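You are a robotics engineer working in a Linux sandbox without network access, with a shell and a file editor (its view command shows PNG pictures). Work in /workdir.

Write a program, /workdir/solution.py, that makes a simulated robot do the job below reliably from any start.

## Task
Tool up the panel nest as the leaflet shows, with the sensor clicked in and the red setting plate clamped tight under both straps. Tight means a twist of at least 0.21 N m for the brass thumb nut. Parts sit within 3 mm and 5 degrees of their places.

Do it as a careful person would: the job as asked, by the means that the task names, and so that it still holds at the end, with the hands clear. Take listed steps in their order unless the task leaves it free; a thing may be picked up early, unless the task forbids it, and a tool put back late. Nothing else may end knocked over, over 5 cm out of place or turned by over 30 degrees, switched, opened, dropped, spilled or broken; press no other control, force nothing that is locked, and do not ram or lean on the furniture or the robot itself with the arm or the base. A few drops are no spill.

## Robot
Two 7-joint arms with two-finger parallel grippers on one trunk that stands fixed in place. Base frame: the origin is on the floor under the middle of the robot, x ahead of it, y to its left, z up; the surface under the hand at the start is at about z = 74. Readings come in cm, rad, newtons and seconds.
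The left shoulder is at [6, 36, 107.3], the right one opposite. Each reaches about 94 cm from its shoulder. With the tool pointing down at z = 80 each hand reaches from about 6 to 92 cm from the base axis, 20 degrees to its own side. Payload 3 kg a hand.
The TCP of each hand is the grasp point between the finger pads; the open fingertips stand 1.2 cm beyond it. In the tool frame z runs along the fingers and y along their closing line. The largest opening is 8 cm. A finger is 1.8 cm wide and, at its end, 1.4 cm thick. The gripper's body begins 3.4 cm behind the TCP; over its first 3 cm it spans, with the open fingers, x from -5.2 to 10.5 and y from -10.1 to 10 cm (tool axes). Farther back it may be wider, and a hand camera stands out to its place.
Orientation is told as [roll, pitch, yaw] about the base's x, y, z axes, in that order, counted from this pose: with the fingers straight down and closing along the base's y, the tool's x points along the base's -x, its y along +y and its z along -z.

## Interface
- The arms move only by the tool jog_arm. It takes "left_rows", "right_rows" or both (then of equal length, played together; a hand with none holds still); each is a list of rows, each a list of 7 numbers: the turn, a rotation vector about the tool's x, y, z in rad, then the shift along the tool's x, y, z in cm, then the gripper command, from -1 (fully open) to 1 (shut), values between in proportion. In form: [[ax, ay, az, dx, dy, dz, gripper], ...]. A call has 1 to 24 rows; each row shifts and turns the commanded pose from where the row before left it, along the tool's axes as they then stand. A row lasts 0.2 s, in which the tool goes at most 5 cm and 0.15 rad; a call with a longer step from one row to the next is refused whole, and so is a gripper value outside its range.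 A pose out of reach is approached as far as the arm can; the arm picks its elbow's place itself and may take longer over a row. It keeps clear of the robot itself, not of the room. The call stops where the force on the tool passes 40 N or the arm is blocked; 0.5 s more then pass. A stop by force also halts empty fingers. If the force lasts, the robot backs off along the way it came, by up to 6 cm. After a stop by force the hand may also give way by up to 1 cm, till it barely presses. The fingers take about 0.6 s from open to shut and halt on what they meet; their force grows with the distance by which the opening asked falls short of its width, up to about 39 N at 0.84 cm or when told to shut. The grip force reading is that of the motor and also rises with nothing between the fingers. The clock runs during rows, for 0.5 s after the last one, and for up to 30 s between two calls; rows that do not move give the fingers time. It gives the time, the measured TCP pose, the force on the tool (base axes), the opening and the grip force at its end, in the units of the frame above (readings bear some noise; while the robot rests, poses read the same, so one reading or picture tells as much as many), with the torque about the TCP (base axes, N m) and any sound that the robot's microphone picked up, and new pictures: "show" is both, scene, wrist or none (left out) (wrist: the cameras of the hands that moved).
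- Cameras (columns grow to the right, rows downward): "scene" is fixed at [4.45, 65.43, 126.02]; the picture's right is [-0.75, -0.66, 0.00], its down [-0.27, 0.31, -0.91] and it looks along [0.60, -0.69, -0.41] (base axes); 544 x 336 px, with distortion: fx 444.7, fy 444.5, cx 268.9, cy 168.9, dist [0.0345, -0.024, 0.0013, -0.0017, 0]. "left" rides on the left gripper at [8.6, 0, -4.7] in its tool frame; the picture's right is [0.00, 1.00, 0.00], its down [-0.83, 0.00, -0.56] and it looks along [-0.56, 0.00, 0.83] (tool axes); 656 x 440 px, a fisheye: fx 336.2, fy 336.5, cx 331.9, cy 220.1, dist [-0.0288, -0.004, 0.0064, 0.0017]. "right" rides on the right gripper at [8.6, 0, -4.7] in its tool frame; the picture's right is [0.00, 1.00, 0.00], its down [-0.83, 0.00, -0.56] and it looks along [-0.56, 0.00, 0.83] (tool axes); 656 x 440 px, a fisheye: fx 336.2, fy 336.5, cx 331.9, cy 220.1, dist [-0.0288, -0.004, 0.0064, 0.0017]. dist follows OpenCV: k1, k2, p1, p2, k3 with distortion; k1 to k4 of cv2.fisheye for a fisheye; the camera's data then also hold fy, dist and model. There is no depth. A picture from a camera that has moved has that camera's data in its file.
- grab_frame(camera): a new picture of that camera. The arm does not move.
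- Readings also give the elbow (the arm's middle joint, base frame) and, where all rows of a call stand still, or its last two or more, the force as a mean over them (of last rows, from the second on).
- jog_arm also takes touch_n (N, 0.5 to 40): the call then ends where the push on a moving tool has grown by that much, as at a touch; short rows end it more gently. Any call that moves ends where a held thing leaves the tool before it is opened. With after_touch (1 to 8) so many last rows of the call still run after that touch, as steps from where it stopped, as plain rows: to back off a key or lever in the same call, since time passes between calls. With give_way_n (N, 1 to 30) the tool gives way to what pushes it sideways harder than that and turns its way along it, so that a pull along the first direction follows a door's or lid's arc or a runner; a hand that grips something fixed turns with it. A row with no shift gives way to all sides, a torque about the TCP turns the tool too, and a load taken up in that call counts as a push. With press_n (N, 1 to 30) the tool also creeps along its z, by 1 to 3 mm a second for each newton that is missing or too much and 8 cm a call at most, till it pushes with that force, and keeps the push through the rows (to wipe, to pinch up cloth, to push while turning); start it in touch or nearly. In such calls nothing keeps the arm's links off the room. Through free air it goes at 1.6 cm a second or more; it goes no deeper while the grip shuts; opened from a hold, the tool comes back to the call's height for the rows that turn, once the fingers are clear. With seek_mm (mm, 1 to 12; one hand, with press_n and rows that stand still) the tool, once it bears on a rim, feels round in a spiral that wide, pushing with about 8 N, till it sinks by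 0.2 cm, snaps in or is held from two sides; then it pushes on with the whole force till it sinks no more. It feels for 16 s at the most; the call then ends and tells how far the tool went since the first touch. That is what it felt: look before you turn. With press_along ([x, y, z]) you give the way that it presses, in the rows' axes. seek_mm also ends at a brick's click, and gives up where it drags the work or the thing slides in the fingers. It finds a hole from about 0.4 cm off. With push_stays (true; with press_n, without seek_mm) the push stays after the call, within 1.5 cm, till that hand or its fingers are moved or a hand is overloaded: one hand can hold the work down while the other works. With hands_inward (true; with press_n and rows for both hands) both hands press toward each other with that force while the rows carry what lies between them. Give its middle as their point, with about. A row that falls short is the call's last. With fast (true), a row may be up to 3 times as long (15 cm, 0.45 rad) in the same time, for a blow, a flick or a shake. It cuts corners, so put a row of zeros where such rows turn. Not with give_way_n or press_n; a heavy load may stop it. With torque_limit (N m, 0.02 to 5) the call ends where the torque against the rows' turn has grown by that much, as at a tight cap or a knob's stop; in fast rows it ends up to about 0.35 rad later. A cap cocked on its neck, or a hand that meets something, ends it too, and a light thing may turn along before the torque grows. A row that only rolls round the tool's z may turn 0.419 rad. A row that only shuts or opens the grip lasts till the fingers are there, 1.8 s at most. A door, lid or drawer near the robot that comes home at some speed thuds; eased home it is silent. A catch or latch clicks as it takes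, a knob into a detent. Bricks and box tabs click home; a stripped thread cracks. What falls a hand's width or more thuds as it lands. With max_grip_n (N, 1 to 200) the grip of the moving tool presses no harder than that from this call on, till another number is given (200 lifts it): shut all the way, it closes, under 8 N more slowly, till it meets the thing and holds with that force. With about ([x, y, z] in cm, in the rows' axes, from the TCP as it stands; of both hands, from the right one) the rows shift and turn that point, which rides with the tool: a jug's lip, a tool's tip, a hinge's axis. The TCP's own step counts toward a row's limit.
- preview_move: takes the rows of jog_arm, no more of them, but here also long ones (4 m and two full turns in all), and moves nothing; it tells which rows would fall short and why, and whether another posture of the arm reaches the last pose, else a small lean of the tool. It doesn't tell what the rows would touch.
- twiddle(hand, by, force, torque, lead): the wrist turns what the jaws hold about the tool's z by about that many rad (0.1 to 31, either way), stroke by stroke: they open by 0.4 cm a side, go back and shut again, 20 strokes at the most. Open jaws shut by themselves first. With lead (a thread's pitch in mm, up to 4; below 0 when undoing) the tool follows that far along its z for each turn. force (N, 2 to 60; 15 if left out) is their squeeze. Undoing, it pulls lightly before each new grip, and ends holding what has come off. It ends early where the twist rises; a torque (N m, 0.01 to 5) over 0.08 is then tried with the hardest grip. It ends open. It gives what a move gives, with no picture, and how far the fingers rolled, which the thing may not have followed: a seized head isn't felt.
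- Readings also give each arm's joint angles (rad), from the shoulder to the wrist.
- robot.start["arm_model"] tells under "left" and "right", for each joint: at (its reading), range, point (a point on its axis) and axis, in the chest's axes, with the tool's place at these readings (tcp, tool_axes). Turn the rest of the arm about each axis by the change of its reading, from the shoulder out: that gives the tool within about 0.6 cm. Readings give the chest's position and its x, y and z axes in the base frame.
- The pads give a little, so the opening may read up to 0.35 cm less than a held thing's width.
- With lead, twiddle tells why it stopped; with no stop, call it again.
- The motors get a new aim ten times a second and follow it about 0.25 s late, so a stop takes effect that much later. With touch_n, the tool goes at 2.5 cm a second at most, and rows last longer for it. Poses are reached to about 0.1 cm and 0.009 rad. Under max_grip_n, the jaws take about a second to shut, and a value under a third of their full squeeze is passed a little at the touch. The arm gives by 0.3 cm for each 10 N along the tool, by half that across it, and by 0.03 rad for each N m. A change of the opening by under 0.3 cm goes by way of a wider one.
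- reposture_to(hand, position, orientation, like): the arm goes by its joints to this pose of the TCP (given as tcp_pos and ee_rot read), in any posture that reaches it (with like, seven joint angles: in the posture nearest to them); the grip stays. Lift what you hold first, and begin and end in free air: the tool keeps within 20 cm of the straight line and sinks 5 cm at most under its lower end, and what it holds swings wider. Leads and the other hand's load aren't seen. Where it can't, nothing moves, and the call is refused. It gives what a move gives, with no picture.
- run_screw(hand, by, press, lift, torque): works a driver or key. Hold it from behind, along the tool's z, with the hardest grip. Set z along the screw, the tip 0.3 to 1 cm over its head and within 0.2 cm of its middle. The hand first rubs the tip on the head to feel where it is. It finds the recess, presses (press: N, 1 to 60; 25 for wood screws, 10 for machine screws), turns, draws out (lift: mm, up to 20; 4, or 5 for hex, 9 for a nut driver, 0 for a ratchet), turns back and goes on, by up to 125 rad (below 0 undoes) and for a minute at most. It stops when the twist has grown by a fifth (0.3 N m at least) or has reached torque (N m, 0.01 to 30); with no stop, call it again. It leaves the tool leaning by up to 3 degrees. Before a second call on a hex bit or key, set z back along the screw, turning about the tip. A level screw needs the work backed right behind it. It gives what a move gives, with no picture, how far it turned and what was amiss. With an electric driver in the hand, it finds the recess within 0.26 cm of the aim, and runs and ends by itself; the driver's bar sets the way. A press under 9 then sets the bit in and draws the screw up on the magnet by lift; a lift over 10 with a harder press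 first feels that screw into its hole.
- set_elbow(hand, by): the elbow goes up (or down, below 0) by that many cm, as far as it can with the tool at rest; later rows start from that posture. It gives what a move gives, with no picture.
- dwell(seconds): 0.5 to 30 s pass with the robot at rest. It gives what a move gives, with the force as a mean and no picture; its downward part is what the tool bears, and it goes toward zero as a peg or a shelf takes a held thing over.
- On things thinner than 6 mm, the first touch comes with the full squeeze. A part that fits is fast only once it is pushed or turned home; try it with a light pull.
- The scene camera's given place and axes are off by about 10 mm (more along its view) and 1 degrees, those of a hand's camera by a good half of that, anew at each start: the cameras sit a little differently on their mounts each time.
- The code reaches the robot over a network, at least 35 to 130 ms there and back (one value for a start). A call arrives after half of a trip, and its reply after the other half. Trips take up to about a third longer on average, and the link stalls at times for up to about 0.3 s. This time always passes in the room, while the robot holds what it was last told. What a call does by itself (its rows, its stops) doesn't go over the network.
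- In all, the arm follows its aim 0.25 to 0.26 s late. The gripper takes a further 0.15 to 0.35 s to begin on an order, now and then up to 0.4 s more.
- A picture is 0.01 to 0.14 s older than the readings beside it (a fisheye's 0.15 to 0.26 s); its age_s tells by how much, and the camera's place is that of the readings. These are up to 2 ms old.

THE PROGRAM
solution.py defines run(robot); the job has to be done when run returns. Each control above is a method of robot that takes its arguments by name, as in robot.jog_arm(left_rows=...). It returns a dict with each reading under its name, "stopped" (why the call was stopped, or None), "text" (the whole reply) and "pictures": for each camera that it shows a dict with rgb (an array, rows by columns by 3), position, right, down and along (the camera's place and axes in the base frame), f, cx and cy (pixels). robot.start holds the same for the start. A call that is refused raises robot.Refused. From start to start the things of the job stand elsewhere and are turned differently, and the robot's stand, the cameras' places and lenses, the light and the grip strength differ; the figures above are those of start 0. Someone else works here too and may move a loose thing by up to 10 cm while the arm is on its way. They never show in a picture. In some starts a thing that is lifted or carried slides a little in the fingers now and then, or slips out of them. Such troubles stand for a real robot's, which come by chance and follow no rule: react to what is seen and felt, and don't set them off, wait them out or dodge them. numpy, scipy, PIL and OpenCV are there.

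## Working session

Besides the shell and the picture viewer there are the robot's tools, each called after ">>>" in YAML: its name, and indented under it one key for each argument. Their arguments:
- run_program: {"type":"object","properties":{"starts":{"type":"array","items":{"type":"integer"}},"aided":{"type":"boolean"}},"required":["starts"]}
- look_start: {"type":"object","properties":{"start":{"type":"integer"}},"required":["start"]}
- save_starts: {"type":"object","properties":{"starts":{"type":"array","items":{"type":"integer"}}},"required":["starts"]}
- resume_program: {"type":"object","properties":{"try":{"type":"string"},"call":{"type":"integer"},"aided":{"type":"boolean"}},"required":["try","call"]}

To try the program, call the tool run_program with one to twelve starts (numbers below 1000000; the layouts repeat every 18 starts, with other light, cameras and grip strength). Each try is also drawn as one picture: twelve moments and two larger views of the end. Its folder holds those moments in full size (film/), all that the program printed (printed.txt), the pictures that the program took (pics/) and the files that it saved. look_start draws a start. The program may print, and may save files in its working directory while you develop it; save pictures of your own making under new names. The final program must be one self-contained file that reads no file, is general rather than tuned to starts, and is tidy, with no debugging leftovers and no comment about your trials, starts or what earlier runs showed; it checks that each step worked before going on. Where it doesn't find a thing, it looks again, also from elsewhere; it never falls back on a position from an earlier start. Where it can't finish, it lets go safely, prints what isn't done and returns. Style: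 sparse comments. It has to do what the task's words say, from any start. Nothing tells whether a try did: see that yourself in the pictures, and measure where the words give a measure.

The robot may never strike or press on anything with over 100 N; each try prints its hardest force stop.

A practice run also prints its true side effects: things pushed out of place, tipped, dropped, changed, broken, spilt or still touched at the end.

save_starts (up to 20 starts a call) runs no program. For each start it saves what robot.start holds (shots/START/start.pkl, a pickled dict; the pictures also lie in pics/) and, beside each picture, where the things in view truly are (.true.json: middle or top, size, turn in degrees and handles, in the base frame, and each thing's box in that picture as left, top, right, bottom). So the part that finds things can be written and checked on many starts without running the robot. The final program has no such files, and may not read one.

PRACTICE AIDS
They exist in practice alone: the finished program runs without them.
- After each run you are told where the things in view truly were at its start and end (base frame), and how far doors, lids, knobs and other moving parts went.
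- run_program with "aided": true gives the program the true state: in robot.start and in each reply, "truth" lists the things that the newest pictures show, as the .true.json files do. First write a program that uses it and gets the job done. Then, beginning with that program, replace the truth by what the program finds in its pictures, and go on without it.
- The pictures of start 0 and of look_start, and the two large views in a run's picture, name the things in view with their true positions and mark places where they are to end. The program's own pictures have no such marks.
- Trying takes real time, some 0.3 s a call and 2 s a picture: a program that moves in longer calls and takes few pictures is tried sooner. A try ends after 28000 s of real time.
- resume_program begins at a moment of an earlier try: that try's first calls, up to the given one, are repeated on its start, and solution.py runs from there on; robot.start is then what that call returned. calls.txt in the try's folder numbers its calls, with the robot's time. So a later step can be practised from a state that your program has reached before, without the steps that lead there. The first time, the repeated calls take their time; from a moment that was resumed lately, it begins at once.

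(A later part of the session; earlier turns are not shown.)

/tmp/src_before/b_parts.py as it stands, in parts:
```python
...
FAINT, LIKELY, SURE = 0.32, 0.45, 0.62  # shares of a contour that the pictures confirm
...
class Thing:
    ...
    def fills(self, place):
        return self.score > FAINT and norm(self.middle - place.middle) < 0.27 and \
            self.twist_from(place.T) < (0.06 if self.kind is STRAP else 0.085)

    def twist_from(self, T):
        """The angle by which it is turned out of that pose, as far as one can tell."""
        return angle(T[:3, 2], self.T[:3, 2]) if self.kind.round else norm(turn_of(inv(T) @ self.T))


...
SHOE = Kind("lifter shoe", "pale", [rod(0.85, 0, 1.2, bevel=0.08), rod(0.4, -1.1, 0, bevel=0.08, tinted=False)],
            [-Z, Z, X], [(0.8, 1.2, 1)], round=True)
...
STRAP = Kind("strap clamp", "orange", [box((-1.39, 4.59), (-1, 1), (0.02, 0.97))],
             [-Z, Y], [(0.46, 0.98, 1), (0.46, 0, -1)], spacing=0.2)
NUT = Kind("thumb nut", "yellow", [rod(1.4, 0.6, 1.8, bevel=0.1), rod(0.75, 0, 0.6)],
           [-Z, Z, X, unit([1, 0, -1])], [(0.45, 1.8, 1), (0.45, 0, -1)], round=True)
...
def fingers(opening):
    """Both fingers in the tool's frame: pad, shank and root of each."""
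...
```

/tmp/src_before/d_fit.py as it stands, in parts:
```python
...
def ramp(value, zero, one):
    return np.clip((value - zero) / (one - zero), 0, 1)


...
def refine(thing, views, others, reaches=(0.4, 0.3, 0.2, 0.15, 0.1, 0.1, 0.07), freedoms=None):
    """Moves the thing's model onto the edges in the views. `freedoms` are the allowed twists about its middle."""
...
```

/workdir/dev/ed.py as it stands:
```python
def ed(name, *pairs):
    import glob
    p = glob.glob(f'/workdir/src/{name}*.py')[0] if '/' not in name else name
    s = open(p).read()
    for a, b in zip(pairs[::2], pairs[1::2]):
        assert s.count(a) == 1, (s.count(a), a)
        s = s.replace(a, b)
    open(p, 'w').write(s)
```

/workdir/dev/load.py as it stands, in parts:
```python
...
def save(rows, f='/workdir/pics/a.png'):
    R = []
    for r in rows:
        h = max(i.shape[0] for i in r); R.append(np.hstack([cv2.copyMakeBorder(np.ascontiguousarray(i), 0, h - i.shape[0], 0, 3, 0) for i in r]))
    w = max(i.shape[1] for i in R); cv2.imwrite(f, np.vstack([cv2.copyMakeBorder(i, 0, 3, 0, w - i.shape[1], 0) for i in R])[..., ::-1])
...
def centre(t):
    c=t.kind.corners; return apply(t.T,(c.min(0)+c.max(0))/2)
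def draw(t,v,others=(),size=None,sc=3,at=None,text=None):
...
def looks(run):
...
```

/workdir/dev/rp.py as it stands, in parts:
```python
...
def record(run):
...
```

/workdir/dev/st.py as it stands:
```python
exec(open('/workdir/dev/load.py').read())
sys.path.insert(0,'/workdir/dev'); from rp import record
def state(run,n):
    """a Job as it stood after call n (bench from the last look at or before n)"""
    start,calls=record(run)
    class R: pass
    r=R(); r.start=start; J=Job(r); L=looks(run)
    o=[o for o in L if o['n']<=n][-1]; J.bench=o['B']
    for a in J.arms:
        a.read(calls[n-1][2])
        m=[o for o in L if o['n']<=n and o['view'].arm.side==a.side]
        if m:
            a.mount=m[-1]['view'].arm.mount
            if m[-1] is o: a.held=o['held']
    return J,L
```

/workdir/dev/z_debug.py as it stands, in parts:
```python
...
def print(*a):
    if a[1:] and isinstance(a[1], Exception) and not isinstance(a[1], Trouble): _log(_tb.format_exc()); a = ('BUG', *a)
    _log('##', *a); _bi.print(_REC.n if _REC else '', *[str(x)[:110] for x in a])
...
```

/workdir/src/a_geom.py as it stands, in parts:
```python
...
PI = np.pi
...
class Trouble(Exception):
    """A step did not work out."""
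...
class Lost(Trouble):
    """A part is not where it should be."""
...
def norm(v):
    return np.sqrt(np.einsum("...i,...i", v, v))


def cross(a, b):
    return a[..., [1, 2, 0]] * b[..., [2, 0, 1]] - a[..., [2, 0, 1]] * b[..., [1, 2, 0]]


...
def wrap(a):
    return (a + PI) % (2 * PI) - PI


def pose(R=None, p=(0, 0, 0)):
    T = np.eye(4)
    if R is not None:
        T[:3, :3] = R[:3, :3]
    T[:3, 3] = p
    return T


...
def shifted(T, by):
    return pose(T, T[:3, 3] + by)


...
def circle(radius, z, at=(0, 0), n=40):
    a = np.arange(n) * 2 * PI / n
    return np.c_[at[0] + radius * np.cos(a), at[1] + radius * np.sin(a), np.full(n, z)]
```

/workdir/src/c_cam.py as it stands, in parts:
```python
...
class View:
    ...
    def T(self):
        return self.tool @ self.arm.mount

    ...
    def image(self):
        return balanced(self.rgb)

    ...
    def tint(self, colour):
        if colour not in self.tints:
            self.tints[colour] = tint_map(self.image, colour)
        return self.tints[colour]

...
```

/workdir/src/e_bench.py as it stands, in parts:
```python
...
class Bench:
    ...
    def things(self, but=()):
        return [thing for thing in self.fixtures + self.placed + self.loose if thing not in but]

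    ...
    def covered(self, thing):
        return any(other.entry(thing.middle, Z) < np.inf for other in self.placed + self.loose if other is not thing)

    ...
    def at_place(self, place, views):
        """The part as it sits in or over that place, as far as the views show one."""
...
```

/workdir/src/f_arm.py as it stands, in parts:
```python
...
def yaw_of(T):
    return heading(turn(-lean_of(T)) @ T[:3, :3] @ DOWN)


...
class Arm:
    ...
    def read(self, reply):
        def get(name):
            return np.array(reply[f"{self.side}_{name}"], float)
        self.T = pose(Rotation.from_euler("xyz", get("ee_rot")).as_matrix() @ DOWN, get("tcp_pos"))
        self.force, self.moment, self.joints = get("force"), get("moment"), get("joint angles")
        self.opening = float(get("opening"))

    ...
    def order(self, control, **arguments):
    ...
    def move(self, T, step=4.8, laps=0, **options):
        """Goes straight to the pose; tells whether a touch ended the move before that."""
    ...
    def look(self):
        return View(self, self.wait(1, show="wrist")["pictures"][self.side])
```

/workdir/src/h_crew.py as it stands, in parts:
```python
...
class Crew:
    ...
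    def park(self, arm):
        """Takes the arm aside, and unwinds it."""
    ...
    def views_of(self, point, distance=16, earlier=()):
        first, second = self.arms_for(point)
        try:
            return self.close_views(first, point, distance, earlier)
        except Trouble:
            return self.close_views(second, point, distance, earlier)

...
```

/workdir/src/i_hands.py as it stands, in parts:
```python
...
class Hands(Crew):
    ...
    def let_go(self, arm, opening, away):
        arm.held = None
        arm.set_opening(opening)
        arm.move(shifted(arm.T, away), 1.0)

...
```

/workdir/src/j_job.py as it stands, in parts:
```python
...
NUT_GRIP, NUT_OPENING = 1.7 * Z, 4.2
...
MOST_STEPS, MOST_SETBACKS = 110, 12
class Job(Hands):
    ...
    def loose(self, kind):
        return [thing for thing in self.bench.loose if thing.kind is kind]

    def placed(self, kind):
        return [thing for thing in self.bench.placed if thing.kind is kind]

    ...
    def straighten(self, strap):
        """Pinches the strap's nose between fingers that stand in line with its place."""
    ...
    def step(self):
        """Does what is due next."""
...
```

```bash
cd /workdir && cp -r src /tmp/src_013 && grep -n "run_down\|not on its stud" runs/013_start14/log.txt | head; cat dev/lg; cat dev/x1.py; cat dev/pp.py; ls runs | tail -30
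```

```text
796:> run_down thumb nut[60.01 -5.48 80.67] t0 s1.00
813:> run_down thumb nut[ 60.01 -24.48  80.67] t0 s1.00
821:## Setback: the thumb nut is not on its stud
822:> recover the thumb nut is not on its stud
#!/bin/sh
# lg RUNDIR FROM TO
awk -v a=$2 -v b=$3 '/^[0-9]/{n=$1} n>=a&&n<=b' /workdir/runs/$1/log.txt | sed -E "s/(left|right) joints allow[^]]*\]\|?//; s/ \((left|right) hand\)//; s/stops so far[^|]*\|?//; s/it sank and bears again, or is held from two sid.*/SANK/; s/; the commanded pose is now.*//; s/the force on the tool changed by as much as was asked.*/TOUCH/; s/; the commanded pose now.*//; s/\{'show': 'wrist'\}/LOOK/; s/\[ +/[/g; s/ +/ /g; s/\. / /g; s/\.\]/]/g; s/-0([] ])/0\1/g; s/the (left|right) tool went since the first touch/went/"
import sys, os; sys.path.insert(0,'/workdir/dev')
from rp import *
for run in sys.argv[1:]:
    ns=program(run); r=Replay(*([run]+[int(os.environ["UPTO"])] if "UPTO" in os.environ else [run])); J=ns['Job']; out=[]; ns['print']=lambda *a:None
    look=J.look
    def lk(self,arm):
        v=look(self,arm)
        out.append(dict(n=r.n,view=pack(v),held=arm.held and (arm.held.kind.name,arm.held.T),nest=self.bench.nest,leaflet=self.bench.fixtures[-1].T,loose=[(t.kind.name,t.T) for t in self.bench.loose],placed=[(t.kind.name,t.T) for t in self.bench.placed],truth=r.calls[r.n-1][2].get('truth')))
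        return v
    J.look=lk
    try: ns['run'](r)
    except End: pass
    print(run,r.n); pickle.dump(out,open(f'/workdir/runs/{run}/looks.pkl','wb'))
import sys; sys.path.insert(0,'/workdir/dev')
from rp import *
# pp.py [crop] run:a-b,c ...
args=sys.argv[1:]; crop=args[0]=='crop'; args=args[crop:]
ims=[]
for a in args:
    r,cs=a.split(':'); calls=record(r)[1]
    for c in cs.split(','):
        lo,hi=(c.split('-')*2)[:2]
        for n in range(int(lo),min(int(hi),len(calls))+1):
            for p in (calls[n-1][2]['pictures'].values() if isinstance(calls[n-1][2],dict) else ()):
                im=cv2.imread(p['file'])
                im=cv2.resize(im[230:440,210:455],None,fx=1.3,fy=1.3,interpolation=cv2.INTER_CUBIC) if crop else cv2.resize(im,None,fx=.75,fy=.75,interpolation=cv2.INTER_AREA)
                ims.append(cv2.putText(im,f'{r[9:]}:{n}',(5,15),0,.5,(0,255,255)))
k=min(len(ims),4 if crop else 3)
while len(ims)%k: ims.append(ims[0]*0)
cv2.imwrite('/workdir/pics/a.png',np.vstack([np.hstack(ims[i:i+k]) for i in range(0,len(ims),k)]))
009_start4
010_start4
011_start1
011_start10
011_start12
011_start14
011_start16
011_start17
011_start3
011_start5
011_start6
011_start7
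011_start8
011_start9
012_start16
012_start20
012_start29
012_start31
012_start5
012_start6
012_start7
012_start8
013_start12
013_start14
013_start17
013_start20
013_start29
013_start5
013_start6
013_start7
```

```bash
cd /workdir && sed -n 796,830p runs/013_start14/log.txt | cut -c1-260
```

```text
> run_down thumb nut[60.01 -5.48 80.67] t0 s1.00
568 968s R 5r  [59.83 -5.45 85.08] [0.   0.01 1.05] F [-0. -0.  0.] Mz -0.02 o 3.98 
569 970s R 3r  [59.9  -5.47 85.09] [0.   0.01 1.04] F [0. 0. 0.] Mz 0.01 o 4.16 
570 971s R 4r {'touch_n': 5} [60.09 -5.57 83.63] [-0.    0.    1.05] F [ 0.  0. -0.] Mz 0.02 o 4.16 
571 972s R 1r {'touch_n': 5} [60.02 -5.47 83.62] [-0.    0.    1.05] F [ 1.  0. -0.] Mz -0.01 o 4.16 
572 974s R 8r {'touch_n': 5} [60.01 -5.43 81.54] [-0.   -0.    1.04] F [ 1.  0. -0.] Mz -0.02 o 4.16 
573 1038s R twiddle {'by': 15.5, 'force': 15, 'torque': 0.08, 'lead': 1.25} [60.02 -5.48 81.33] [ 0.01 -0.01  1.24] F [ 0.  1. -0.] Mz 0.01 o 4.29 fingers rolled: 15.499|strokes: 7
574 1039s R 1r {'show': 'wrist'} [60.02 -5.48 81.33] [ 0.01 -0.01  1.24] F [-1.  0.  0.] Mz 0.05 o 4.29 
575 1040s R 1r {'touch_n': 5} [59.93 -5.51 81.12] [-0.    0.    1.24] F [-0. -0. -0.] Mz -0.01 o 4.29 
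576 1041s R 1r {'touch_n': 5} [60.06 -5.41 81.25] [0.01 0.   1.24] F [-0.  0.  0.] Mz -0.03 o 4.29 
577 1102s R twiddle {'by': 15.5, 'force': 15, 'torque': 0.08, 'lead': 1.25} [60.   -5.47 80.96] [ 0.01  0.   -1.73] F [-0. -0.  1.] Mz -0.01 o 4.2 fingers rolled: 12.392|strokes: 8
578 1102s R 1r {'show': 'wrist'} [60.   -5.47 80.96] [ 0.01  0.   -1.73] F [-1.  1.  0.] Mz 0.0 o 4.2 
579 1170s R twiddle {'by': 15.5, 'force': 15, 'torque': 0.08, 'lead': 1.25} [59.98 -5.48 80.74] [-0.01 -0.    1.19] F [ 0. -0.  0.] Mz -0.04 o 4.2 fingers rolled: 9.529|strokes: 8|stopped: the twist at the wrist rose to the torque asked for
580 1170s R 1r {'show': 'wrist'} [59.98 -5.48 80.74] [-0.01 -0.    1.19] F [-1. -0. -1.] Mz -0.01 o 4.2 
> let_go right 4.20 [0. 0. 4.]
581 1172s R 3r  [59.98 -5.48 80.74] [-0.01 -0.    1.19] F [-0.  0. -1.] Mz -0.04 o 4.2 
582 1173s R 5r  [59.91 -5.53 84.75] [-0.01 -0.    1.19] F [-0. -0.  0.] Mz 0.0 o 4.2 
> run_down thumb nut[ 60.01 -24.48  80.67] t0 s1.00
583 1175s R 7r  [ 60.15 -24.4   84.99] [ 0.   -0.    1.06] F [ 1. -0. -0.] Mz -0.01 o 4.2 
584 1176s R 3r  [ 60.15 -24.37  84.98] [ 0.   -0.    1.06] F [ 0. -1.  1.] Mz -0.02 o 4.2 
585 1178s R 4r {'touch_n': 5} [ 60.03 -24.56  83.8 ] [ 0.   -0.    1.05] F [ 0.  0. -0.] Mz -0.03 o 4.2 
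586 1178s R 1r {'touch_n': 5} [ 59.98 -24.47  83.62] [-0.    0.    1.04] F [ 0. -0.  0.] Mz -0.01 o 4.2 
587 1181s R 9r {'touch_n': 5} [ 60.01 -24.44  81.6 ] [-0.    0.    1.05] F [ 0.  0. -0.] Mz -0.02 o 4.2 
588 1236s R twiddle {'by': 15.5, 'force': 15, 'torque': 0.08, 'lead': 1.25} [ 60.02 -24.49  81.45] [-0.01  0.01 -1.89] F [-0.  0.  0.] Mz 0.0 o 4.2 fingers rolled: 15.499|strokes: 6
589 1236s R 1r {'show': 'wrist'} [ 60.02 -24.49  81.45] [-0.01  0.01 -1.89] F [-0. -0. -0.] Mz 0.03 o 4.2 
## Setback: the thumb nut is not on its stud
> recover the thumb nut is not on its stud
590 1238s R 5r  [ 60.16 -24.47  86.52] [-0.01  0.01 -1.89] F [ 0. -1. -1.] Mz 0.01 o 4.2 
> inspect [61.6  -7.31 75.02] 16 20
591 1244s R 24r  [57.88 -9.5  87.35] [0.   0.   1.42] F [ 0. -1.  0.] Mz 0.01 o 4.2 
592 1248s R 16r  [56.59 -0.38 87.69] [ 0.   -0.   -2.88] F [-0.  0.  0.] Mz 0.03 o 4.2 
593 1248s R 1r {'show': 'wrist'} [56.6  -0.37 87.7 ] [ 0.   -0.   -2.89] F [-0.  0. -1.] Mz -0.03 o 4.2 
594 1251s R 9r  [ 70.44 -10.23  84.97] [ 0.   -0.35 -2.39] F [0. 0. 0.] Mz 0.01 o 4.2 
595 1252s R 1r {'show': 'wrist'} [ 70.43 -10.21  84.96] [ 0.   -0.35 -2.39] F [ 0.  0. -0.] Mz -0.02 o 4.2 
< inspect (v,v) 1s
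```

```bash
cd /workdir && cat > dev/n1.py <<'EOF'
exec(open('/workdir/dev/st.py').read())
import os
old = tint_map
def new(image, colour):
    r, g, b = image.transpose(2, 0, 1)
    if colour != 'yellow': return old(image, colour)
    warm = ramp(b / np.maximum(r, g), 0.7, 0.5) * ramp(np.maximum(r, g) - b, 0.08, 0.18)
    warm = np.maximum(warm, ramp(np.minimum(r, g) - b, 0.35, 0.6))
    hue = (g - b) / np.maximum(r - b, 0.01)
    return warm * ramp(hue, 0.56, 0.62)
rows=[]
for f in sorted(glob.glob('/workdir/runs/01*/looks.pkl')):
    run=f.split('/')[-2]
    start,calls=record(run); L=looks(run); res=[]
    for o in L:
        if calls[o['n']-2][0]=='twiddle':
            v=o['view']; B=o['B']
            stud=min(B.studs,key=lambda s:norm(s.middle-v.tool[:3,3]))
            exp=Thing(NUT,pose(None,(*stud.T[:2,3],v.tool[2,3]-1.7)))
            others=[t for t in B.things() if t.kind is not NUT]
            sc=[]
            for tint_map in (old,new):
                v.tints={}
                fit=refine(exp,[v],others,freedoms=[np.r_[Z,0,0,0]]); sc.append(fit.score)
            res.append('%.2f/%.2f'%tuple(sc))
            if sc[0]<0.5 and len(rows)<5:
                a=draw(fit,v,others,sc=300); vv=v.rgb; v.rgb=np.dstack([(v.tint('yellow')*255).astype(np.uint8)]*3); b=draw(fit,v,others,sc=300); rows.append([a,b])
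    print(run,*res)
save([sum(rows[:2],[]),sum(rows[2:4],[])] if len(rows)>2 else rows)
EOF
python dev/n1.py
```

```text
012_start5
012_start6
012_start7
013_start12 0.69/0.69 0.66/0.66 0.63/0.63 0.64/0.64 0.61/0.61 0.55/0.55
013_start14 0.66/0.66 0.55/0.66 0.62/0.62 0.22/0.61
013_start17 0.70/0.70 0.71/0.71 0.66/0.66 0.63/0.63 0.62/0.62 0.45/0.45
013_start20
013_start29
013_start7
```

View /workdir/pics/a.png

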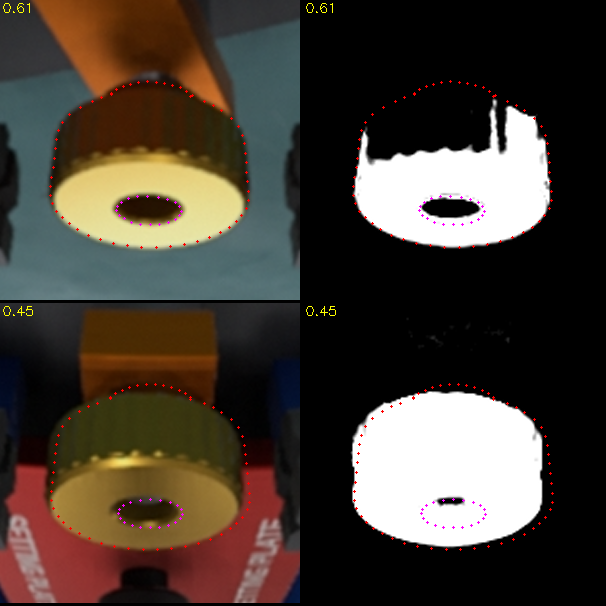

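```bash
cd /workdir && sed -i 's/Refusal/NoWay/g' src/*.py && python - <<'EOF'
import sys; sys.path.insert(0,'dev')
from ed import ed
ed('a_', '"""The robot did not take an order."""', '"""A move cannot be made."""')
ed('d_', '''    return warm * ramp(hue, 0.56, 0.62)
''', '''    return np.maximum(warm, ramp(np.minimum(r, g) - b, 0.35, 0.6)) * ramp(hue, 0.56, 0.62)
''')
ed('b_', '''        return self.score > FAINT and norm(self.middle - place.middle) < 0.27 and \\
            self.twist_from(place.T) < (0.06 if self.kind is STRAP else 0.085)
''', '''        """Whether it is seen in that place; a nut may also be farther down its stud."""
        off = self.middle - place.middle
        if self.kind is NUT and -1 < off[2] < 0:
            off[2] = 0
        most_twist = 0.05 if self.kind is STRAP else 0.085
        return self.score > FAINT and norm(off) < 0.27 and self.twist_from(place.T) < most_twist

    def at_height(self, z):
        return Thing(self.kind, pose(self.T, (*self.T[:2, 3], z)))
''')
ed('e_', '''            for height, yaw in product((0, 0.4, 0.8), np.arange(24 if kind is STRAP else 1) * PI / 12):
''', '''            heights = [0, 0.4, 0.8] + [-0.4, -0.8] * (kind is NUT)
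            for height, yaw in product(heights, np.arange(24 if kind is STRAP else 1) * PI / 12):
''')
ed('g_', '''    for across, aside in product(circle(1, 0, n=36)[:18] @ thing.T[:3, :3], (0, 0.5, -0.5)):
        reach = (thing.kind.corners - thing.kind.middle) @ across
        at = thing.kind.middle + across * (reach.min() + reach.max()) / 2 + aside * cross(across, thing.T[2, :3])
''', '''    middle = max(thing.kind.solids, key=lambda solid: solid.radius).middle if thing.kind.round else thing.kind.middle
    for across, aside in product(circle(1, 0, n=36)[:18] @ thing.T[:3, :3], (0, 0.5, -0.5)):
        reach = (thing.kind.corners - middle) @ across
        at = middle + across * (reach.min() + reach.max()) / 2 + aside * cross(across, thing.T[2, :3])
''')
ed('h_', 'raise Trouble(f"no free way for the {arm.side} arm")', 'raise NoWay(f"no free way for the {arm.side} arm")')
ed('i_', 'raise Trouble(f"the {arm.held.kind.name} sits badly in the fingers")', 'raise NoWay(f"the {arm.held.kind.name} sits badly in the fingers")',
'''        self.bench.loose.remove(thing)
        arm.move(shifted(arm.T, 4 * Z), 1.0)
''', '''        if arm.move(shifted(arm.T, 1.2 * Z), 0.3, touch_n=10) and arm.force[2] < -10:
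            self.let_go(arm, grasp.opening, 4 * rise)
            raise Trouble(f"the {thing.kind.name} is stuck")
        self.bench.loose.remove(thing)
        arm.move(shifted(T, 4 * Z), 1.0)
''')
ed('j_', '''        for place in [thing for thing in self.bench.placed if thing.kind is not NUT and not self.bench.covered(thing)]:
''', '''        for place in [thing for thing in self.bench.placed if not self.bench.covered(thing)]:
''',
'''            self.bench.placed.remove(nut)
            expected = Thing(NUT, pose(nut.T, (*nut.T[:2, 3], arm.T[2, 3] - NUT_GRIP[2])))
            nut = refine(expected, [self.look(arm)], self.bench.things(), freedoms=[np.r_[Z, 0, 0, 0]])
            if nut.score < FAINT:
                raise Lost("the thumb nut is not on its stud", nut.middle)
            self.bench.placed.append(nut)
''', '''            fit = refine(nut.at_height(arm.T[2, 3] - NUT_GRIP[2]), [self.look(arm)], self.bench.things([nut]),
                         freedoms=[np.r_[Z, 0, 0, 0], np.r_[arm.T[:3, 1], 0, 0, 0]])
            if not fit.fills(nut):
                raise Lost("the thumb nut was not seen on its stud", nut.middle)
            nut = self.note_height(nut, fit)
''',
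'''    def is_down(self, nut):
''', '''    def note_height(self, nut, fit):
        self.bench.placed.remove(nut)
        self.bench.placed.append(nut.at_height(fit.T[2, 3]))
        return self.bench.placed[-1]

    def is_down(self, nut):
''',
'''                self.park(arm.partner)
                return (self.put_down, self.put_down, self.seat, self.hand_over)[self.setbacks % 4](arm)
''', '''                return self.unload(arm)
''',
'''    def review(self):
''', '''    def unload(self, arm):
        """Gets rid of a part that a failed step has left in the fingers."""
        self.park(arm.partner)
        for way_out in self.put_down, self.seat, self.hand_over:
            with suppress(NoWay):
                way_out(arm)
            if not arm.held:
                return
        raise Trouble(f"the {arm.held.kind.name} cannot be put down")

    def review(self):
''')
EOF
grep -n "force" runs/013_start14/log.txt | sed -n 1,3p | cut -c1-300; grep -n "40 N\|passed" runs/013_start14/log.txt | head -3 | cut -c1-300
```

```text
74:62 124s R 7r {'touch_n': 4} [ 59.91 -15.01  77.36] [-0.    0.    0.39] F [-0. -1. -0.] Mz -0.03 o 1.47 heard: snap|stopped in row 7 (right hand): the force on the tool changed by as much as was asked; the commanded pose now lies on the row's line, as far along as the tool got
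159:120 252s L 10r {'touch_n': 4} [ 58.03 -18.49  77.41] [ 0.  -0.   2.1] F [ 0. -0. -1.] Mz 0.03 o 1.55 stopped in row 10 (left hand): the force on the tool changed by as much as was asked; the commanded pose now lies on the row's line, as far along as the tool got
194:144 284s L 9r {'touch_n': 3} [ 58.   -11.65  78.43] [-0.    0.    2.22] F [-0.  0. -1.] Mz 0.01 o 1.57 stopped in row 8 (left hand): the force on the tool changed by as much as was asked; the commanded pose now lies on the row's line, as far along as the tool got
860:617 1284s R 5r  [ 59.93 -24.42  81.43] [0.   0.   2.35] F [ 3.  2. -3.] Mz -0.03 o 2.66 stops so far: 1, the hardest at 40 N|stopped in row 4 (right hand): the force on the tool passed its limit at 40 N (the readings are from after the stop); the commanded pose is now the measured one
861:## Setback: stopped in row 4 (right hand): the force on the tool passed its limit at 40 N (the readings are from after the stop); the commanded pose is now the measured one
862:> recover stopped in row 4 (right hand): the force on the tool passed its limit at 40 N (the readings are from after the stop); the commanded pose is now the measured one
```

```bash
cd /workdir && python - <<'EOF'
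import sys; sys.path.insert(0,'dev')
from ed import ed
ed('i_', 'if arm.move(shifted(arm.T, 1.2 * Z), 0.3, touch_n=10) and arm.force[2] < -10:', 'if all(arm.move(shifted(T, 1.2 * Z), 0.3, touch_n=10) for _ in range(2)):',
'''        return 0.04 * abs(wrap(yaw_of(T) - yaw_of(arm.T))) + 0.25 * max(0, self.setbacks - 1) * self.dice.random()
''','''        return 0.04 * abs(wrap(yaw_of(T) - yaw_of(arm.T))) + 1.5 * ramp(self.setbacks, 1, 7) * self.dice.random()
''')
ed('j_', '''            if not self.bench.at_place(place, views).fills(place):
                fit = self.bench.at_place(place, self.views_of(place.middle, 14))
                if not fit.fills(place):
                    fine = False
                    if place.kind is STRAP and fit.score > LIKELY and fit.twist_from(place.T) < 0.6:
                        self.straighten(place)
                    else:
                        self.bench.placed.remove(place)
''', '''            fit = self.bench.at_place(place, views)
            if not fit.fills(place):
                fit = self.bench.at_place(place, self.views_of(place.middle, 14))
            if not fit.fills(place):
                fine, self.tight = False, []
                if place.kind is STRAP and fit.score > LIKELY and fit.twist_from(place.T) < 0.6:
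                    self.straighten(place)
                else:
                    self.bench.placed.remove(place)
            elif place.kind is NUT and not self.is_down(place):
                self.note_height(place, fit)
''',
'''        self.let_go(arm, 4.0, 4 * Z)
        self.tight.clear()
''','''        self.let_go(arm, 4.0, 4 * Z)
''',
'''        for _ in range(MOST_STEPS):
            if not self.undone() or self.setbacks > MOST_SETBACKS:
                break
            try:
                self.step()
                self.setbacks = 0
''','''        farthest = 0
        for _ in range(MOST_STEPS):
            if self.progress() > farthest:
                farthest, self.setbacks = self.progress(), 0
            if not self.undone() or self.setbacks > MOST_SETBACKS:
                break
            try:
                self.step()
''',
'''    def undone(self):
''','''    def progress(self):
        return 1 + len(self.bench.placed) + self.clicked + len(self.tight) if self.surveyed else 0

    def undone(self):
''', 'MOST_STEPS, MOST_SETBACKS = 110, 12','MOST_STEPS, MOST_SETBACKS = 110, 15')
EOF
dev/lg 013_start17 360 400 | cut -c1-200
```

```text
360 742s R 21r [37.47 35.73 79.72] [0 -0.19 -0.04] F [0 0 0] Mz 0.02 o 1.88 
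361 744s R 3r [37.54 35.74 79.72] [0 -0.19 -0.04] F [0 0 0] Mz 0.03 o 1.97 
362 745s R 2r [37.6 35.76 78.42] [0 -0.2 -0.04] F [0 0 0] Mz 0.01 o 1.97 
363 746s R 1r LOOK [37.54 35.77 78.4 ] [0 -0.2 -0.04] F [0 -1 0] Mz -0.01 o 1.97 
364 747s R 2r {'touch_n': 5} [37.51 35.69 77.85] [0 -0.2 -0.04] F [0 0 0] Mz 0.01 o 1.97 
365 748s R 4r {'touch_n': 5} [37.57 35.72 77 ] [0 -0.2 -0.04] F [0 1 1] Mz -0.01 o 1.97 
366 749s R 4r {'touch_n': 4} [37.56 35.67 76.74] [0 -0.2 -0.04] F [0 0 0] Mz 0.01 o 1.97 
367 751s R 3r [37.56 35.67 76.76] [0 -0.2 -0.04] F [0 1 0] Mz 0.01 o 0.72 
368 752s R 3r [37.56 35.67 76.76] [0 -0.2 -0.04] F [0 1 0] Mz -0.02 o 0.72 
369 754s R 5r [37.65 35.57 80.56] [0 -0.2 -0.04] F [-1 0 0] Mz 0.02 o 0.72 
> see_held right
370 754s R 1r LOOK [37.63 35.58 80.56] [0 -0.2 -0.04] F [-1 -1 -1] Mz -0.01 o 0.72 
 held moved [0.41 0 -0.35] [0 17.6 0 ] mid [0.78 0 1.84] score 0.47
> hand_over right
371 760s R 21r [42.04 -49.97 102.01] [0 0.2 0 ] F [1 1 -1] Mz 0.0 o 0.72 
372 765s R 22r [42.1 -1.33 84.01] [0.79 1.22 -0.82] F [0 0 0] Mz -0.01 o 0.72 
> see_held right
373 766s R 1r LOOK [42.1 -1.35 84 ] [0.79 1.22 -0.82] F [1 0 0] Mz -0.01 o 0.72 
 held moved [0.09 0 -0.02] [0 0 0] mid [0.87 0 1.82] score 0.42
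374 770s L 16r [41.16 15.92 87.9 ] [-1.29 -0.5 -0.07] F [0 -1 1] Mz 0.01 o 2.91 
375 771s L 3r [41.15 15.93 87.9 ] [-1.29 -0.5 -0.07] F [0 -1 0] Mz -0.01 o 2.91 
376 773s L 8r [41.79 4.83 85.4 ] [-1.29 -0.51 -0.08] F [1 1 0] Mz -0.01 o 2.91 
377 774s L 1r LOOK [41.78 4.85 85.4 ] [-1.29 -0.51 -0.08] F [1 0 0] Mz 0.03 o 2.91 
> see_held right (v)
378 775s R 1r LOOK [42.12 -1.35 83.99] [0.79 1.22 -0.82] F [0 0 1] Mz 0.01 o 0.72 
 held moved [0.02 0 -0.05] [0 32.9 0 ] mid [0.89 0 1.77] score 0.33
379 777s L 7r {'touch_n': 5} [41.5 2.52 86.31] [-0.67 -0.42 -0.23] F [-1 0 0] Mz 0.0 o 2.91 
380 778s L 1r {'touch_n': 5} [41.56 2.51 86.51] [-0.67 -0.43 -0.22] F [0 0 0] Mz -0.01 o 2.91 
381 780s L 7r {'touch_n': 5} [41.73 1.37 85.28] [-0.68 -0.42 -0.22] F [0 0 0] Mz 0.03 o 2.91 
382 782s L 5r {'touch_n': 4} [41.93 1.05 85 ] [-0.66 -0.42 -0.22] F [1 2 -2] Mz 0.0 o 2.91 
383 783s L 3r [42.01 1.25 84.99] [-0.66 -0.42 -0.22] F [2 4 0] Mz 0.01 o 1.83 
384 784s L 3r [42.01 1.25 84.99] [-0.66 -0.42 -0.22] F [3 4 0] Mz 0.03 o 1.82 
> let_go right 1.92 [-0.38 -5.81 1.45]
385 786s R 3r [42.11 -1.37 83.96] [0.79 1.22 -0.82] F [0 0 -1] Mz 0.02 o 1.89 
386 788s R 7r [41.71 -7.07 85.34] [0.79 1.22 -0.82] F [-1 0 0] Mz 0.01 o 1.88 
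387 790s L 9r [41.06 16.1 87.82] [-1.29 -0.51 -0.08] F [0 0 0] Mz 0.02 o 1.82 
388 795s R 22r [42.03 -50.13 102.15] [0 0.21 0 ] F [0 0 0] Mz 0.0 o 1.88 
> see_held left
389 796s L 1r LOOK [41.05 16.08 87.83] [-1.29 -0.51 -0.08] F [0 0 0] Mz -0.02 o 1.82 
 held moved [0 0 0] [0 0 0] mid [0.1 0 0.87] score 0.04
> seat left
390 800s L 16r [61.95 -8.64 80.83] [0 0.01 -1.05] F [0 -1 0] Mz -0.07 o 1.82 
391 801s L 4r [62.13 -8.53 80.06] [0 0 -1.05] F [0 0 -1] Mz -0.02 o 1.82 
> see_held left
392 802s L 1r LOOK [62.14 -8.53 80.07] [0 0 -1.05] F [0 -1 -1] Mz 0.02 o 1.82 
 held moved [0.01 0 0.34] [0 -12.7 0 ] mid [0.1 0 1.21] score 0.35
393 805s L 12r [62.29 -8.41 80.06] [-0.01 0.21 -0.05] F [-1 0 -1] Mz 0.0 o 0.0 stopped in row 12: the held thing left the tool
## Setback: the lifter shoe slipped out of the fingers
> recover the lifter shoe slipped out of the fingers
394 806s L 3r [62.28 -8.41 80.08] [-0.01 0.21 -0.05] F [0 0 -1] Mz -0.01 o 1.01 
395 808s L 5r [62.32 -8.47 85.09] [-0.01 0.21 -0.05] F [0 0 0] Mz 0.02 o 1.01 
> inspect [61.93 -8.4 76.94] 12 16
396 810s L 5r [65.74 -14.85 86.24] [0 -0.01 -0.05] F [0 0 -1] Mz -0.02 o 1.01 
397 810s L 1r LOOK [65.7 -14.89 86.25] [-0.01 -0.01 -0.05] F [0 0 0] Mz -0.01 o 1.01 
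398 812s L 6r [63.3 -1.9 84.85] [0 0 -0.05] F [0 0 -1] Mz -0.08 o 1.01 
399 813s L 1r LOOK [63.3 -1.91 84.82] [0 0 -0.05] F [0 -1 0] Mz -0.03 o 1.01 
< inspect (v,v) 2s
> review
400 816s L 6r [62.96 -12.66 89.75] [0 0 -0.05] F [0 0 0] Mz 0.0 o 1.01 
```

```bash
cd /workdir && python dev/pp.py crop 013_start17:363,370,373,377,378,389,392
```

```text
(no output)
```

View /workdir/pics/a.png

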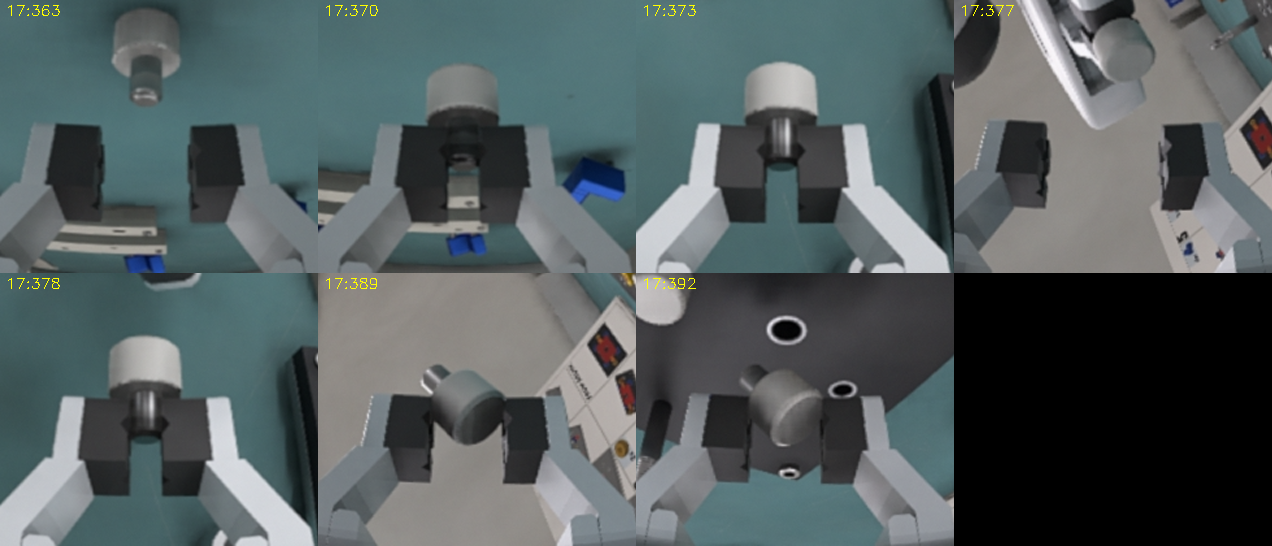

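```bash
cd /workdir && cat > dev/n2.py <<'EOF'
exec(open('/workdir/dev/st.py').read())
L={o['n']:o for o in looks('013_start17')}
rows=[]
nom=L[370]['held']
for n in (370,373,378,377):
    o=L[n]; v=o['view']; tool=L[378]['view'].tool if n==377 else v.tool
    t=Thing(SHOE,tool@nom.T)
    tr=[x for x in o['truth'] if x['name'].startswith('lifter')]
    x=min(tr,key=lambda x:norm(np.array(x['centre'])-centre(t)))
    print(n,centre(t),x, (np.array(x['centre'])-centre(t))@tool[:3,:3], np.degrees(t.tilt))
    f=Thing(SHOE,tool@L[373]['held'].T)
    a=draw(t,v,sc=300); b=draw(f,v,sc=300,at=t.middle); v.tint('pale'); v.rgb=np.dstack([(v.tint('pale')*255).astype(np.uint8)]*3); c=draw(t,v,sc=300)
    rows.append(np.vstack([a,b[:,:a.shape[1]],c]))
save([rows])
EOF
python dev/n2.py
```

```text
370 [37.696 35.581 78.89 ] {'name': 'lifter shoe', 'centre': [37.7, 35.6, 79.0], 'size': [1.7, 1.7, 2.3], 'yaw': 74.0, 'tilt': 179, 'foot_top_z': [77.8, 80.1]} [-0.025  0.02  -0.108] 179.88760236295414
373 [42.142  0.314 83.847] {'name': 'lifter shoe', 'centre': [42.1, 0.3, 83.9], 'size': [1.7, 1.7, 2.3], 'yaw': 0.0, 'tilt': 93, 'foot_top_z': [82.9, 84.8]} [ 0.056 -0.028 -0.029] 93.06054873125126
378 [42.162  0.314 83.837] {'name': 'lifter shoe', 'centre': [42.1, 0.3, 83.8], 'size': [1.7, 1.7, 2.3], 'yaw': 0.0, 'tilt': 93, 'foot_top_z': [82.9, 84.8]} [-0.024 -0.069 -0.009] 93.06054873125126
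377 [42.162  0.314 83.837] {'name': 'lifter shoe', 'centre': [42.1, 0.3, 83.8], 'size': [1.7, 1.7, 2.3], 'yaw': 0.0, 'tilt': 93, 'foot_top_z': [82.9, 84.8]} [-0.024 -0.069 -0.009] 93.06054873125126
```

View /workdir/pics/a.png

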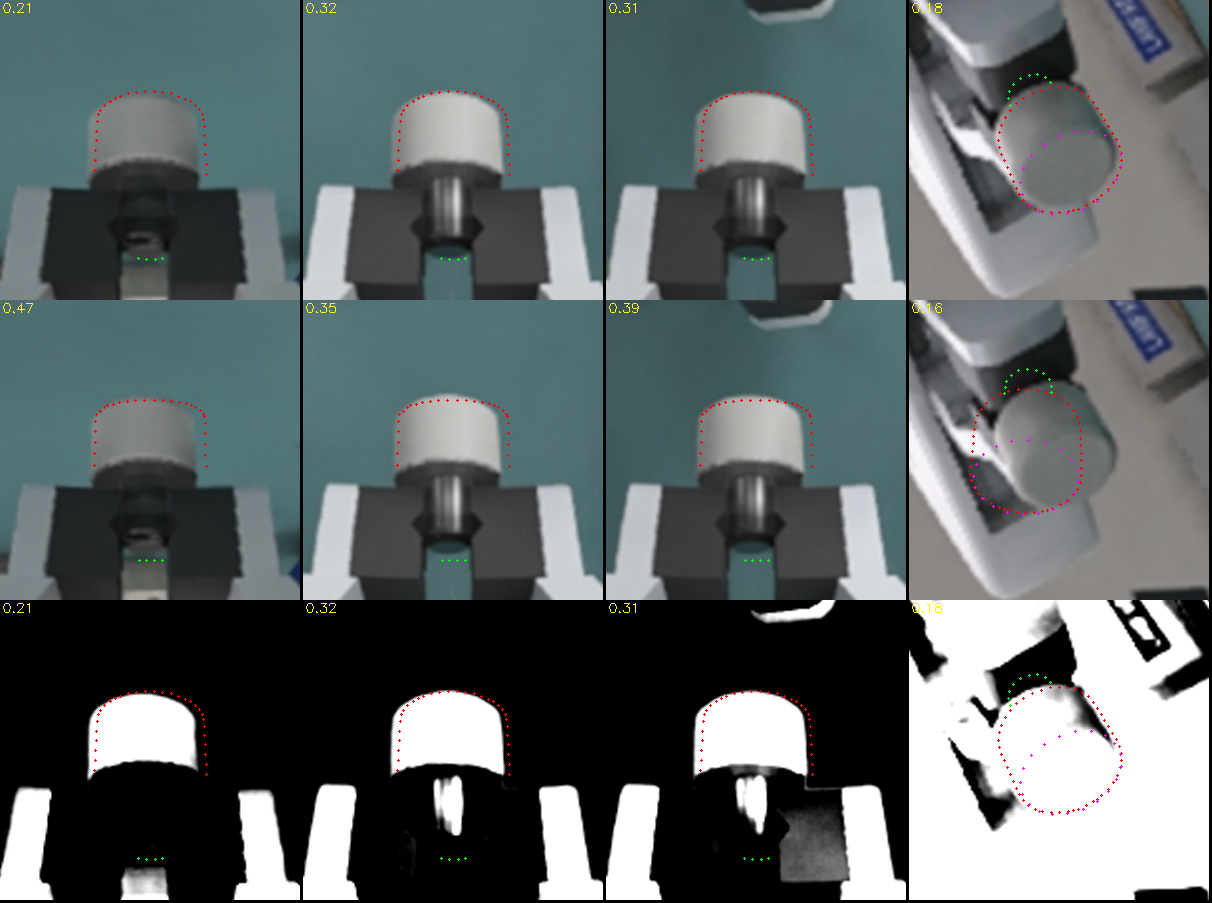

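```bash
cd /workdir && cat > dev/n3.py <<'EOF'
exec(open('/workdir/dev/st.py').read())
for f in sorted(glob.glob('/workdir/runs/0*/looks.pkl')):
    run=f.split('/')[-2]
    try: L=looks(run)
    except Exception as e: print(run,e); continue
    res={'left':[],'right':[]}
    for o in L:
        if o['held']:
            v=o['view']; B=o['B']; t=Thing(o['held'].kind,v.tool@o['held'].T)
            fit=refine(t,[v],B.things(),(0.2,0.15,0.1),[np.r_[v.tool[:3,1],0,0,0],np.r_[v.T[:3,1],0,0,0]])
            if fit.score>0.5: res[v.arm.side].append(((fit.middle-t.middle)@v.T[:3,:2]))
    print(run,*[f'{k} n{len(x)} med{np.median(x,0)} sd{np.std(x,0)}' for k,x in res.items() if x])
EOF
python dev/n3.py
```

```text
008_start0 left n11 med[0.015 0.011] sd[0.01  0.063] right n15 med[-0.006 -0.001] sd[0.012 0.012]
008_start1 left n14 med[ 0.033 -0.002] sd[0.01  0.055] right n16 med[ 0.019 -0.007] sd[0.008 0.021]
008_start2 left n20 med[-0.018 -0.002] sd[0.01  0.036] right n12 med[-0.005  0.002] sd[0.007 0.012]
008_start3 left n12 med[0.012 0.003] sd[0.006 0.012] right n14 med[ 0.016 -0.   ] sd[0.01  0.027]
009_start0 left n20 med[ 0.011 -0.015] sd[0.01  0.025] right n13 med[ 0.001 -0.012] sd[0.009 0.02 ]
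009_start11 left n20 med[ 0.021 -0.02 ] sd[0.019 0.034] right n15 med[ 0.02  -0.024] sd[0.031 0.026]
009_start13 left n23 med[ 0.015 -0.02 ] sd[0.017 0.026] right n12 med[-0.002 -0.009] sd[0.011 0.006]
009_start15 left n15 med[ 0.008 -0.006] sd[0.016 0.052] right n23 med[ 0.004 -0.002] sd[0.028 0.035]
009_start16 left n15 med[ 0.019 -0.015] sd[0.011 0.017] right n11 med[ 0.002 -0.007] sd[0.016 0.037]
009_start4 left n17 med[-0.008 -0.009] sd[0.017 0.015] right n16 med[ 0.001 -0.009] sd[0.03  0.019]
012_start5 left n19 med[ 0.034 -0.005] sd[0.063 0.019] right n9 med[-0.032 -0.011] sd[0.026 0.03 ]
012_start6 left n17 med[ 0.016 -0.001] sd[0.018 0.023] right n1 med[-0.011 -0.027] sd[0. 0.]
012_start7 left n15 med[-0.004 -0.016] sd[0.015 0.02 ] right n17 med[ 0.014 -0.011] sd[0.011 0.017]
013_start12 left n19 med[ 0.034 -0.01 ] sd[0.017 0.042] right n15 med[ 0.016 -0.026] sd[0.01 0.02]
013_start14 left n14 med[ 0.03 -0.02] sd[0.006 0.037] right n25 med[-0.011 -0.011] sd[0.018 0.018]
013_start17 left n17 med[-0.003  0.011] sd[0.015 0.054] right n29 med[-0.08   0.004] sd[0.028 0.045]
013_start20 left n19 med[ 0.002 -0.013] sd[0.017 0.022] right n8 med[-0.024 -0.   ] sd[0.008 0.023]
013_start29 left n20 med[ 0.013 -0.009] sd[0.028 0.03 ] right n13 med[-0.001 -0.018] sd[0.046 0.074]
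013_start7 left n19 med[ 0.013 -0.015] sd[0.015 0.041] right n17 med[0.006 0.   ] sd[0.01  0.026]
```

```bash
cd /workdir && dev/lg 013_start17 20 48 | grep -v "^>" | grep LOOK | cut -c1-120; cat dev/rp.py
```

```text
20 33s R 1r LOOK [42.21 -50.03 102.15] [0 0.21 0 ] F [0 0 0] Mz 0.04 o 7.99 
22 39s L 1r LOOK [49.8 -9.3 87.45] [0 -0.3 0 ] F [1 -1 0] Mz 0.01 o 7.99 
24 42s L 1r LOOK [53.8 -4.11 86.19] [0 0 -0.6] F [0 0 -1] Mz 0.02 o 7.99 
26 46s L 1r LOOK [52.18 3.87 86.4 ] [-0.01 -0.6 -1.39] F [0 0 -1] Mz 0.01 o 7.99 
28 51s L 1r LOOK [53.27 -8.49 90.81] [0 0.1 -2.6] F [0 0 0] Mz 0.04 o 7.99 
32 62s R 1r LOOK [49.7 -9.06 87.28] [0 -0.3 0 ] F [0 0 -1] Mz 0.0 o 7.99 
34 65s R 1r LOOK [53.66 -3.98 86.17] [-0.01 0 0.6 ] F [0 0 0] Mz 0.01 o 7.99 
36 69s R 1r LOOK [52.25 -11.86 86.51] [0.01 -0.6 1.39] F [-1 0 0] Mz -0.01 o 7.99 
38 73s R 1r LOOK [49.55 -5.87 90.77] [-0.01 0.1 2.6 ] F [-1 0 0] Mz -0.01 o 7.99 
42 102s R 1r LOOK [72.77 -21.17 84.79] [0 0 0] F [0 0 0] Mz 0.01 o 7.99 
44 105s R 1r LOOK [72.68 -9.49 83.17] [0 0 -0.5] F [0 0 0] Mz -0.04 o 7.99 
import pickle, glob, cv2, numpy as np, re
class End(BaseException): pass
def record(run):
    start, calls = pickle.load(open(f'/workdir/runs/{run}/rec.pkl', 'rb'))
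    files = sorted((f for f in glob.glob(f'/workdir/runs/{run}/pics/*.png') if '/000_' not in f), key=lambda f: int(f.split('/')[-1].split('_')[0]))
    k = 0
    for name, kw, rep in calls:
        if isinstance(rep, dict):
            for cam, p in rep['pictures'].items():
                p['file'] = files[k] if k < len(files) else None; k += 1
    return start, calls
class Replay:
    is_replay = True
    class Refused(Exception): pass
    def __init__(s, run, upto=10**9):
        s.start, s.calls = record(run); s.n = 0; s.upto = upto
        f = glob.glob(f'/workdir/runs/{run}/pics/000_left.png')
        if f: s.start['pictures']['left']['rgb'] = cv2.imread(f[0])[..., ::-1]
    def __getattr__(s, name):
        def f(**kw):
            if s.n >= min(s.upto, len(s.calls)): raise End()
            nm, kw0, rep = s.calls[s.n]; s.n += 1
            if nm != name or set(kw) != set(kw0): print('DIVERGED at', s.n, nm, name, set(kw), set(kw0)); raise End()
            if isinstance(rep, str): raise s.Refused(rep)
            rep = dict(rep); rep['pictures'] = {c: dict(p, rgb=cv2.imread(p['file'])[..., ::-1]) for c, p in rep['pictures'].items()}
            return rep
        return f
def program(run):
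    ns = {'__name__': 'rp'}; exec(compile(open(f'/workdir/runs/{run}/solution.py').read(), 'sol', 'exec'), ns); return ns
def pack(v): return dict(side=v.arm.side, mount=v.arm.mount, tool=v.tool, opening=v.opening, pic=dict(rgb=v.rgb, f=v.focal[0], fy=v.focal[1], cx=v.middle[0], cy=v.middle[1], dist=v.lens[3::-1]))
```

```bash
cd /workdir && python dev/pp.py 013_start17:21-44
```

```text
(no output)
```

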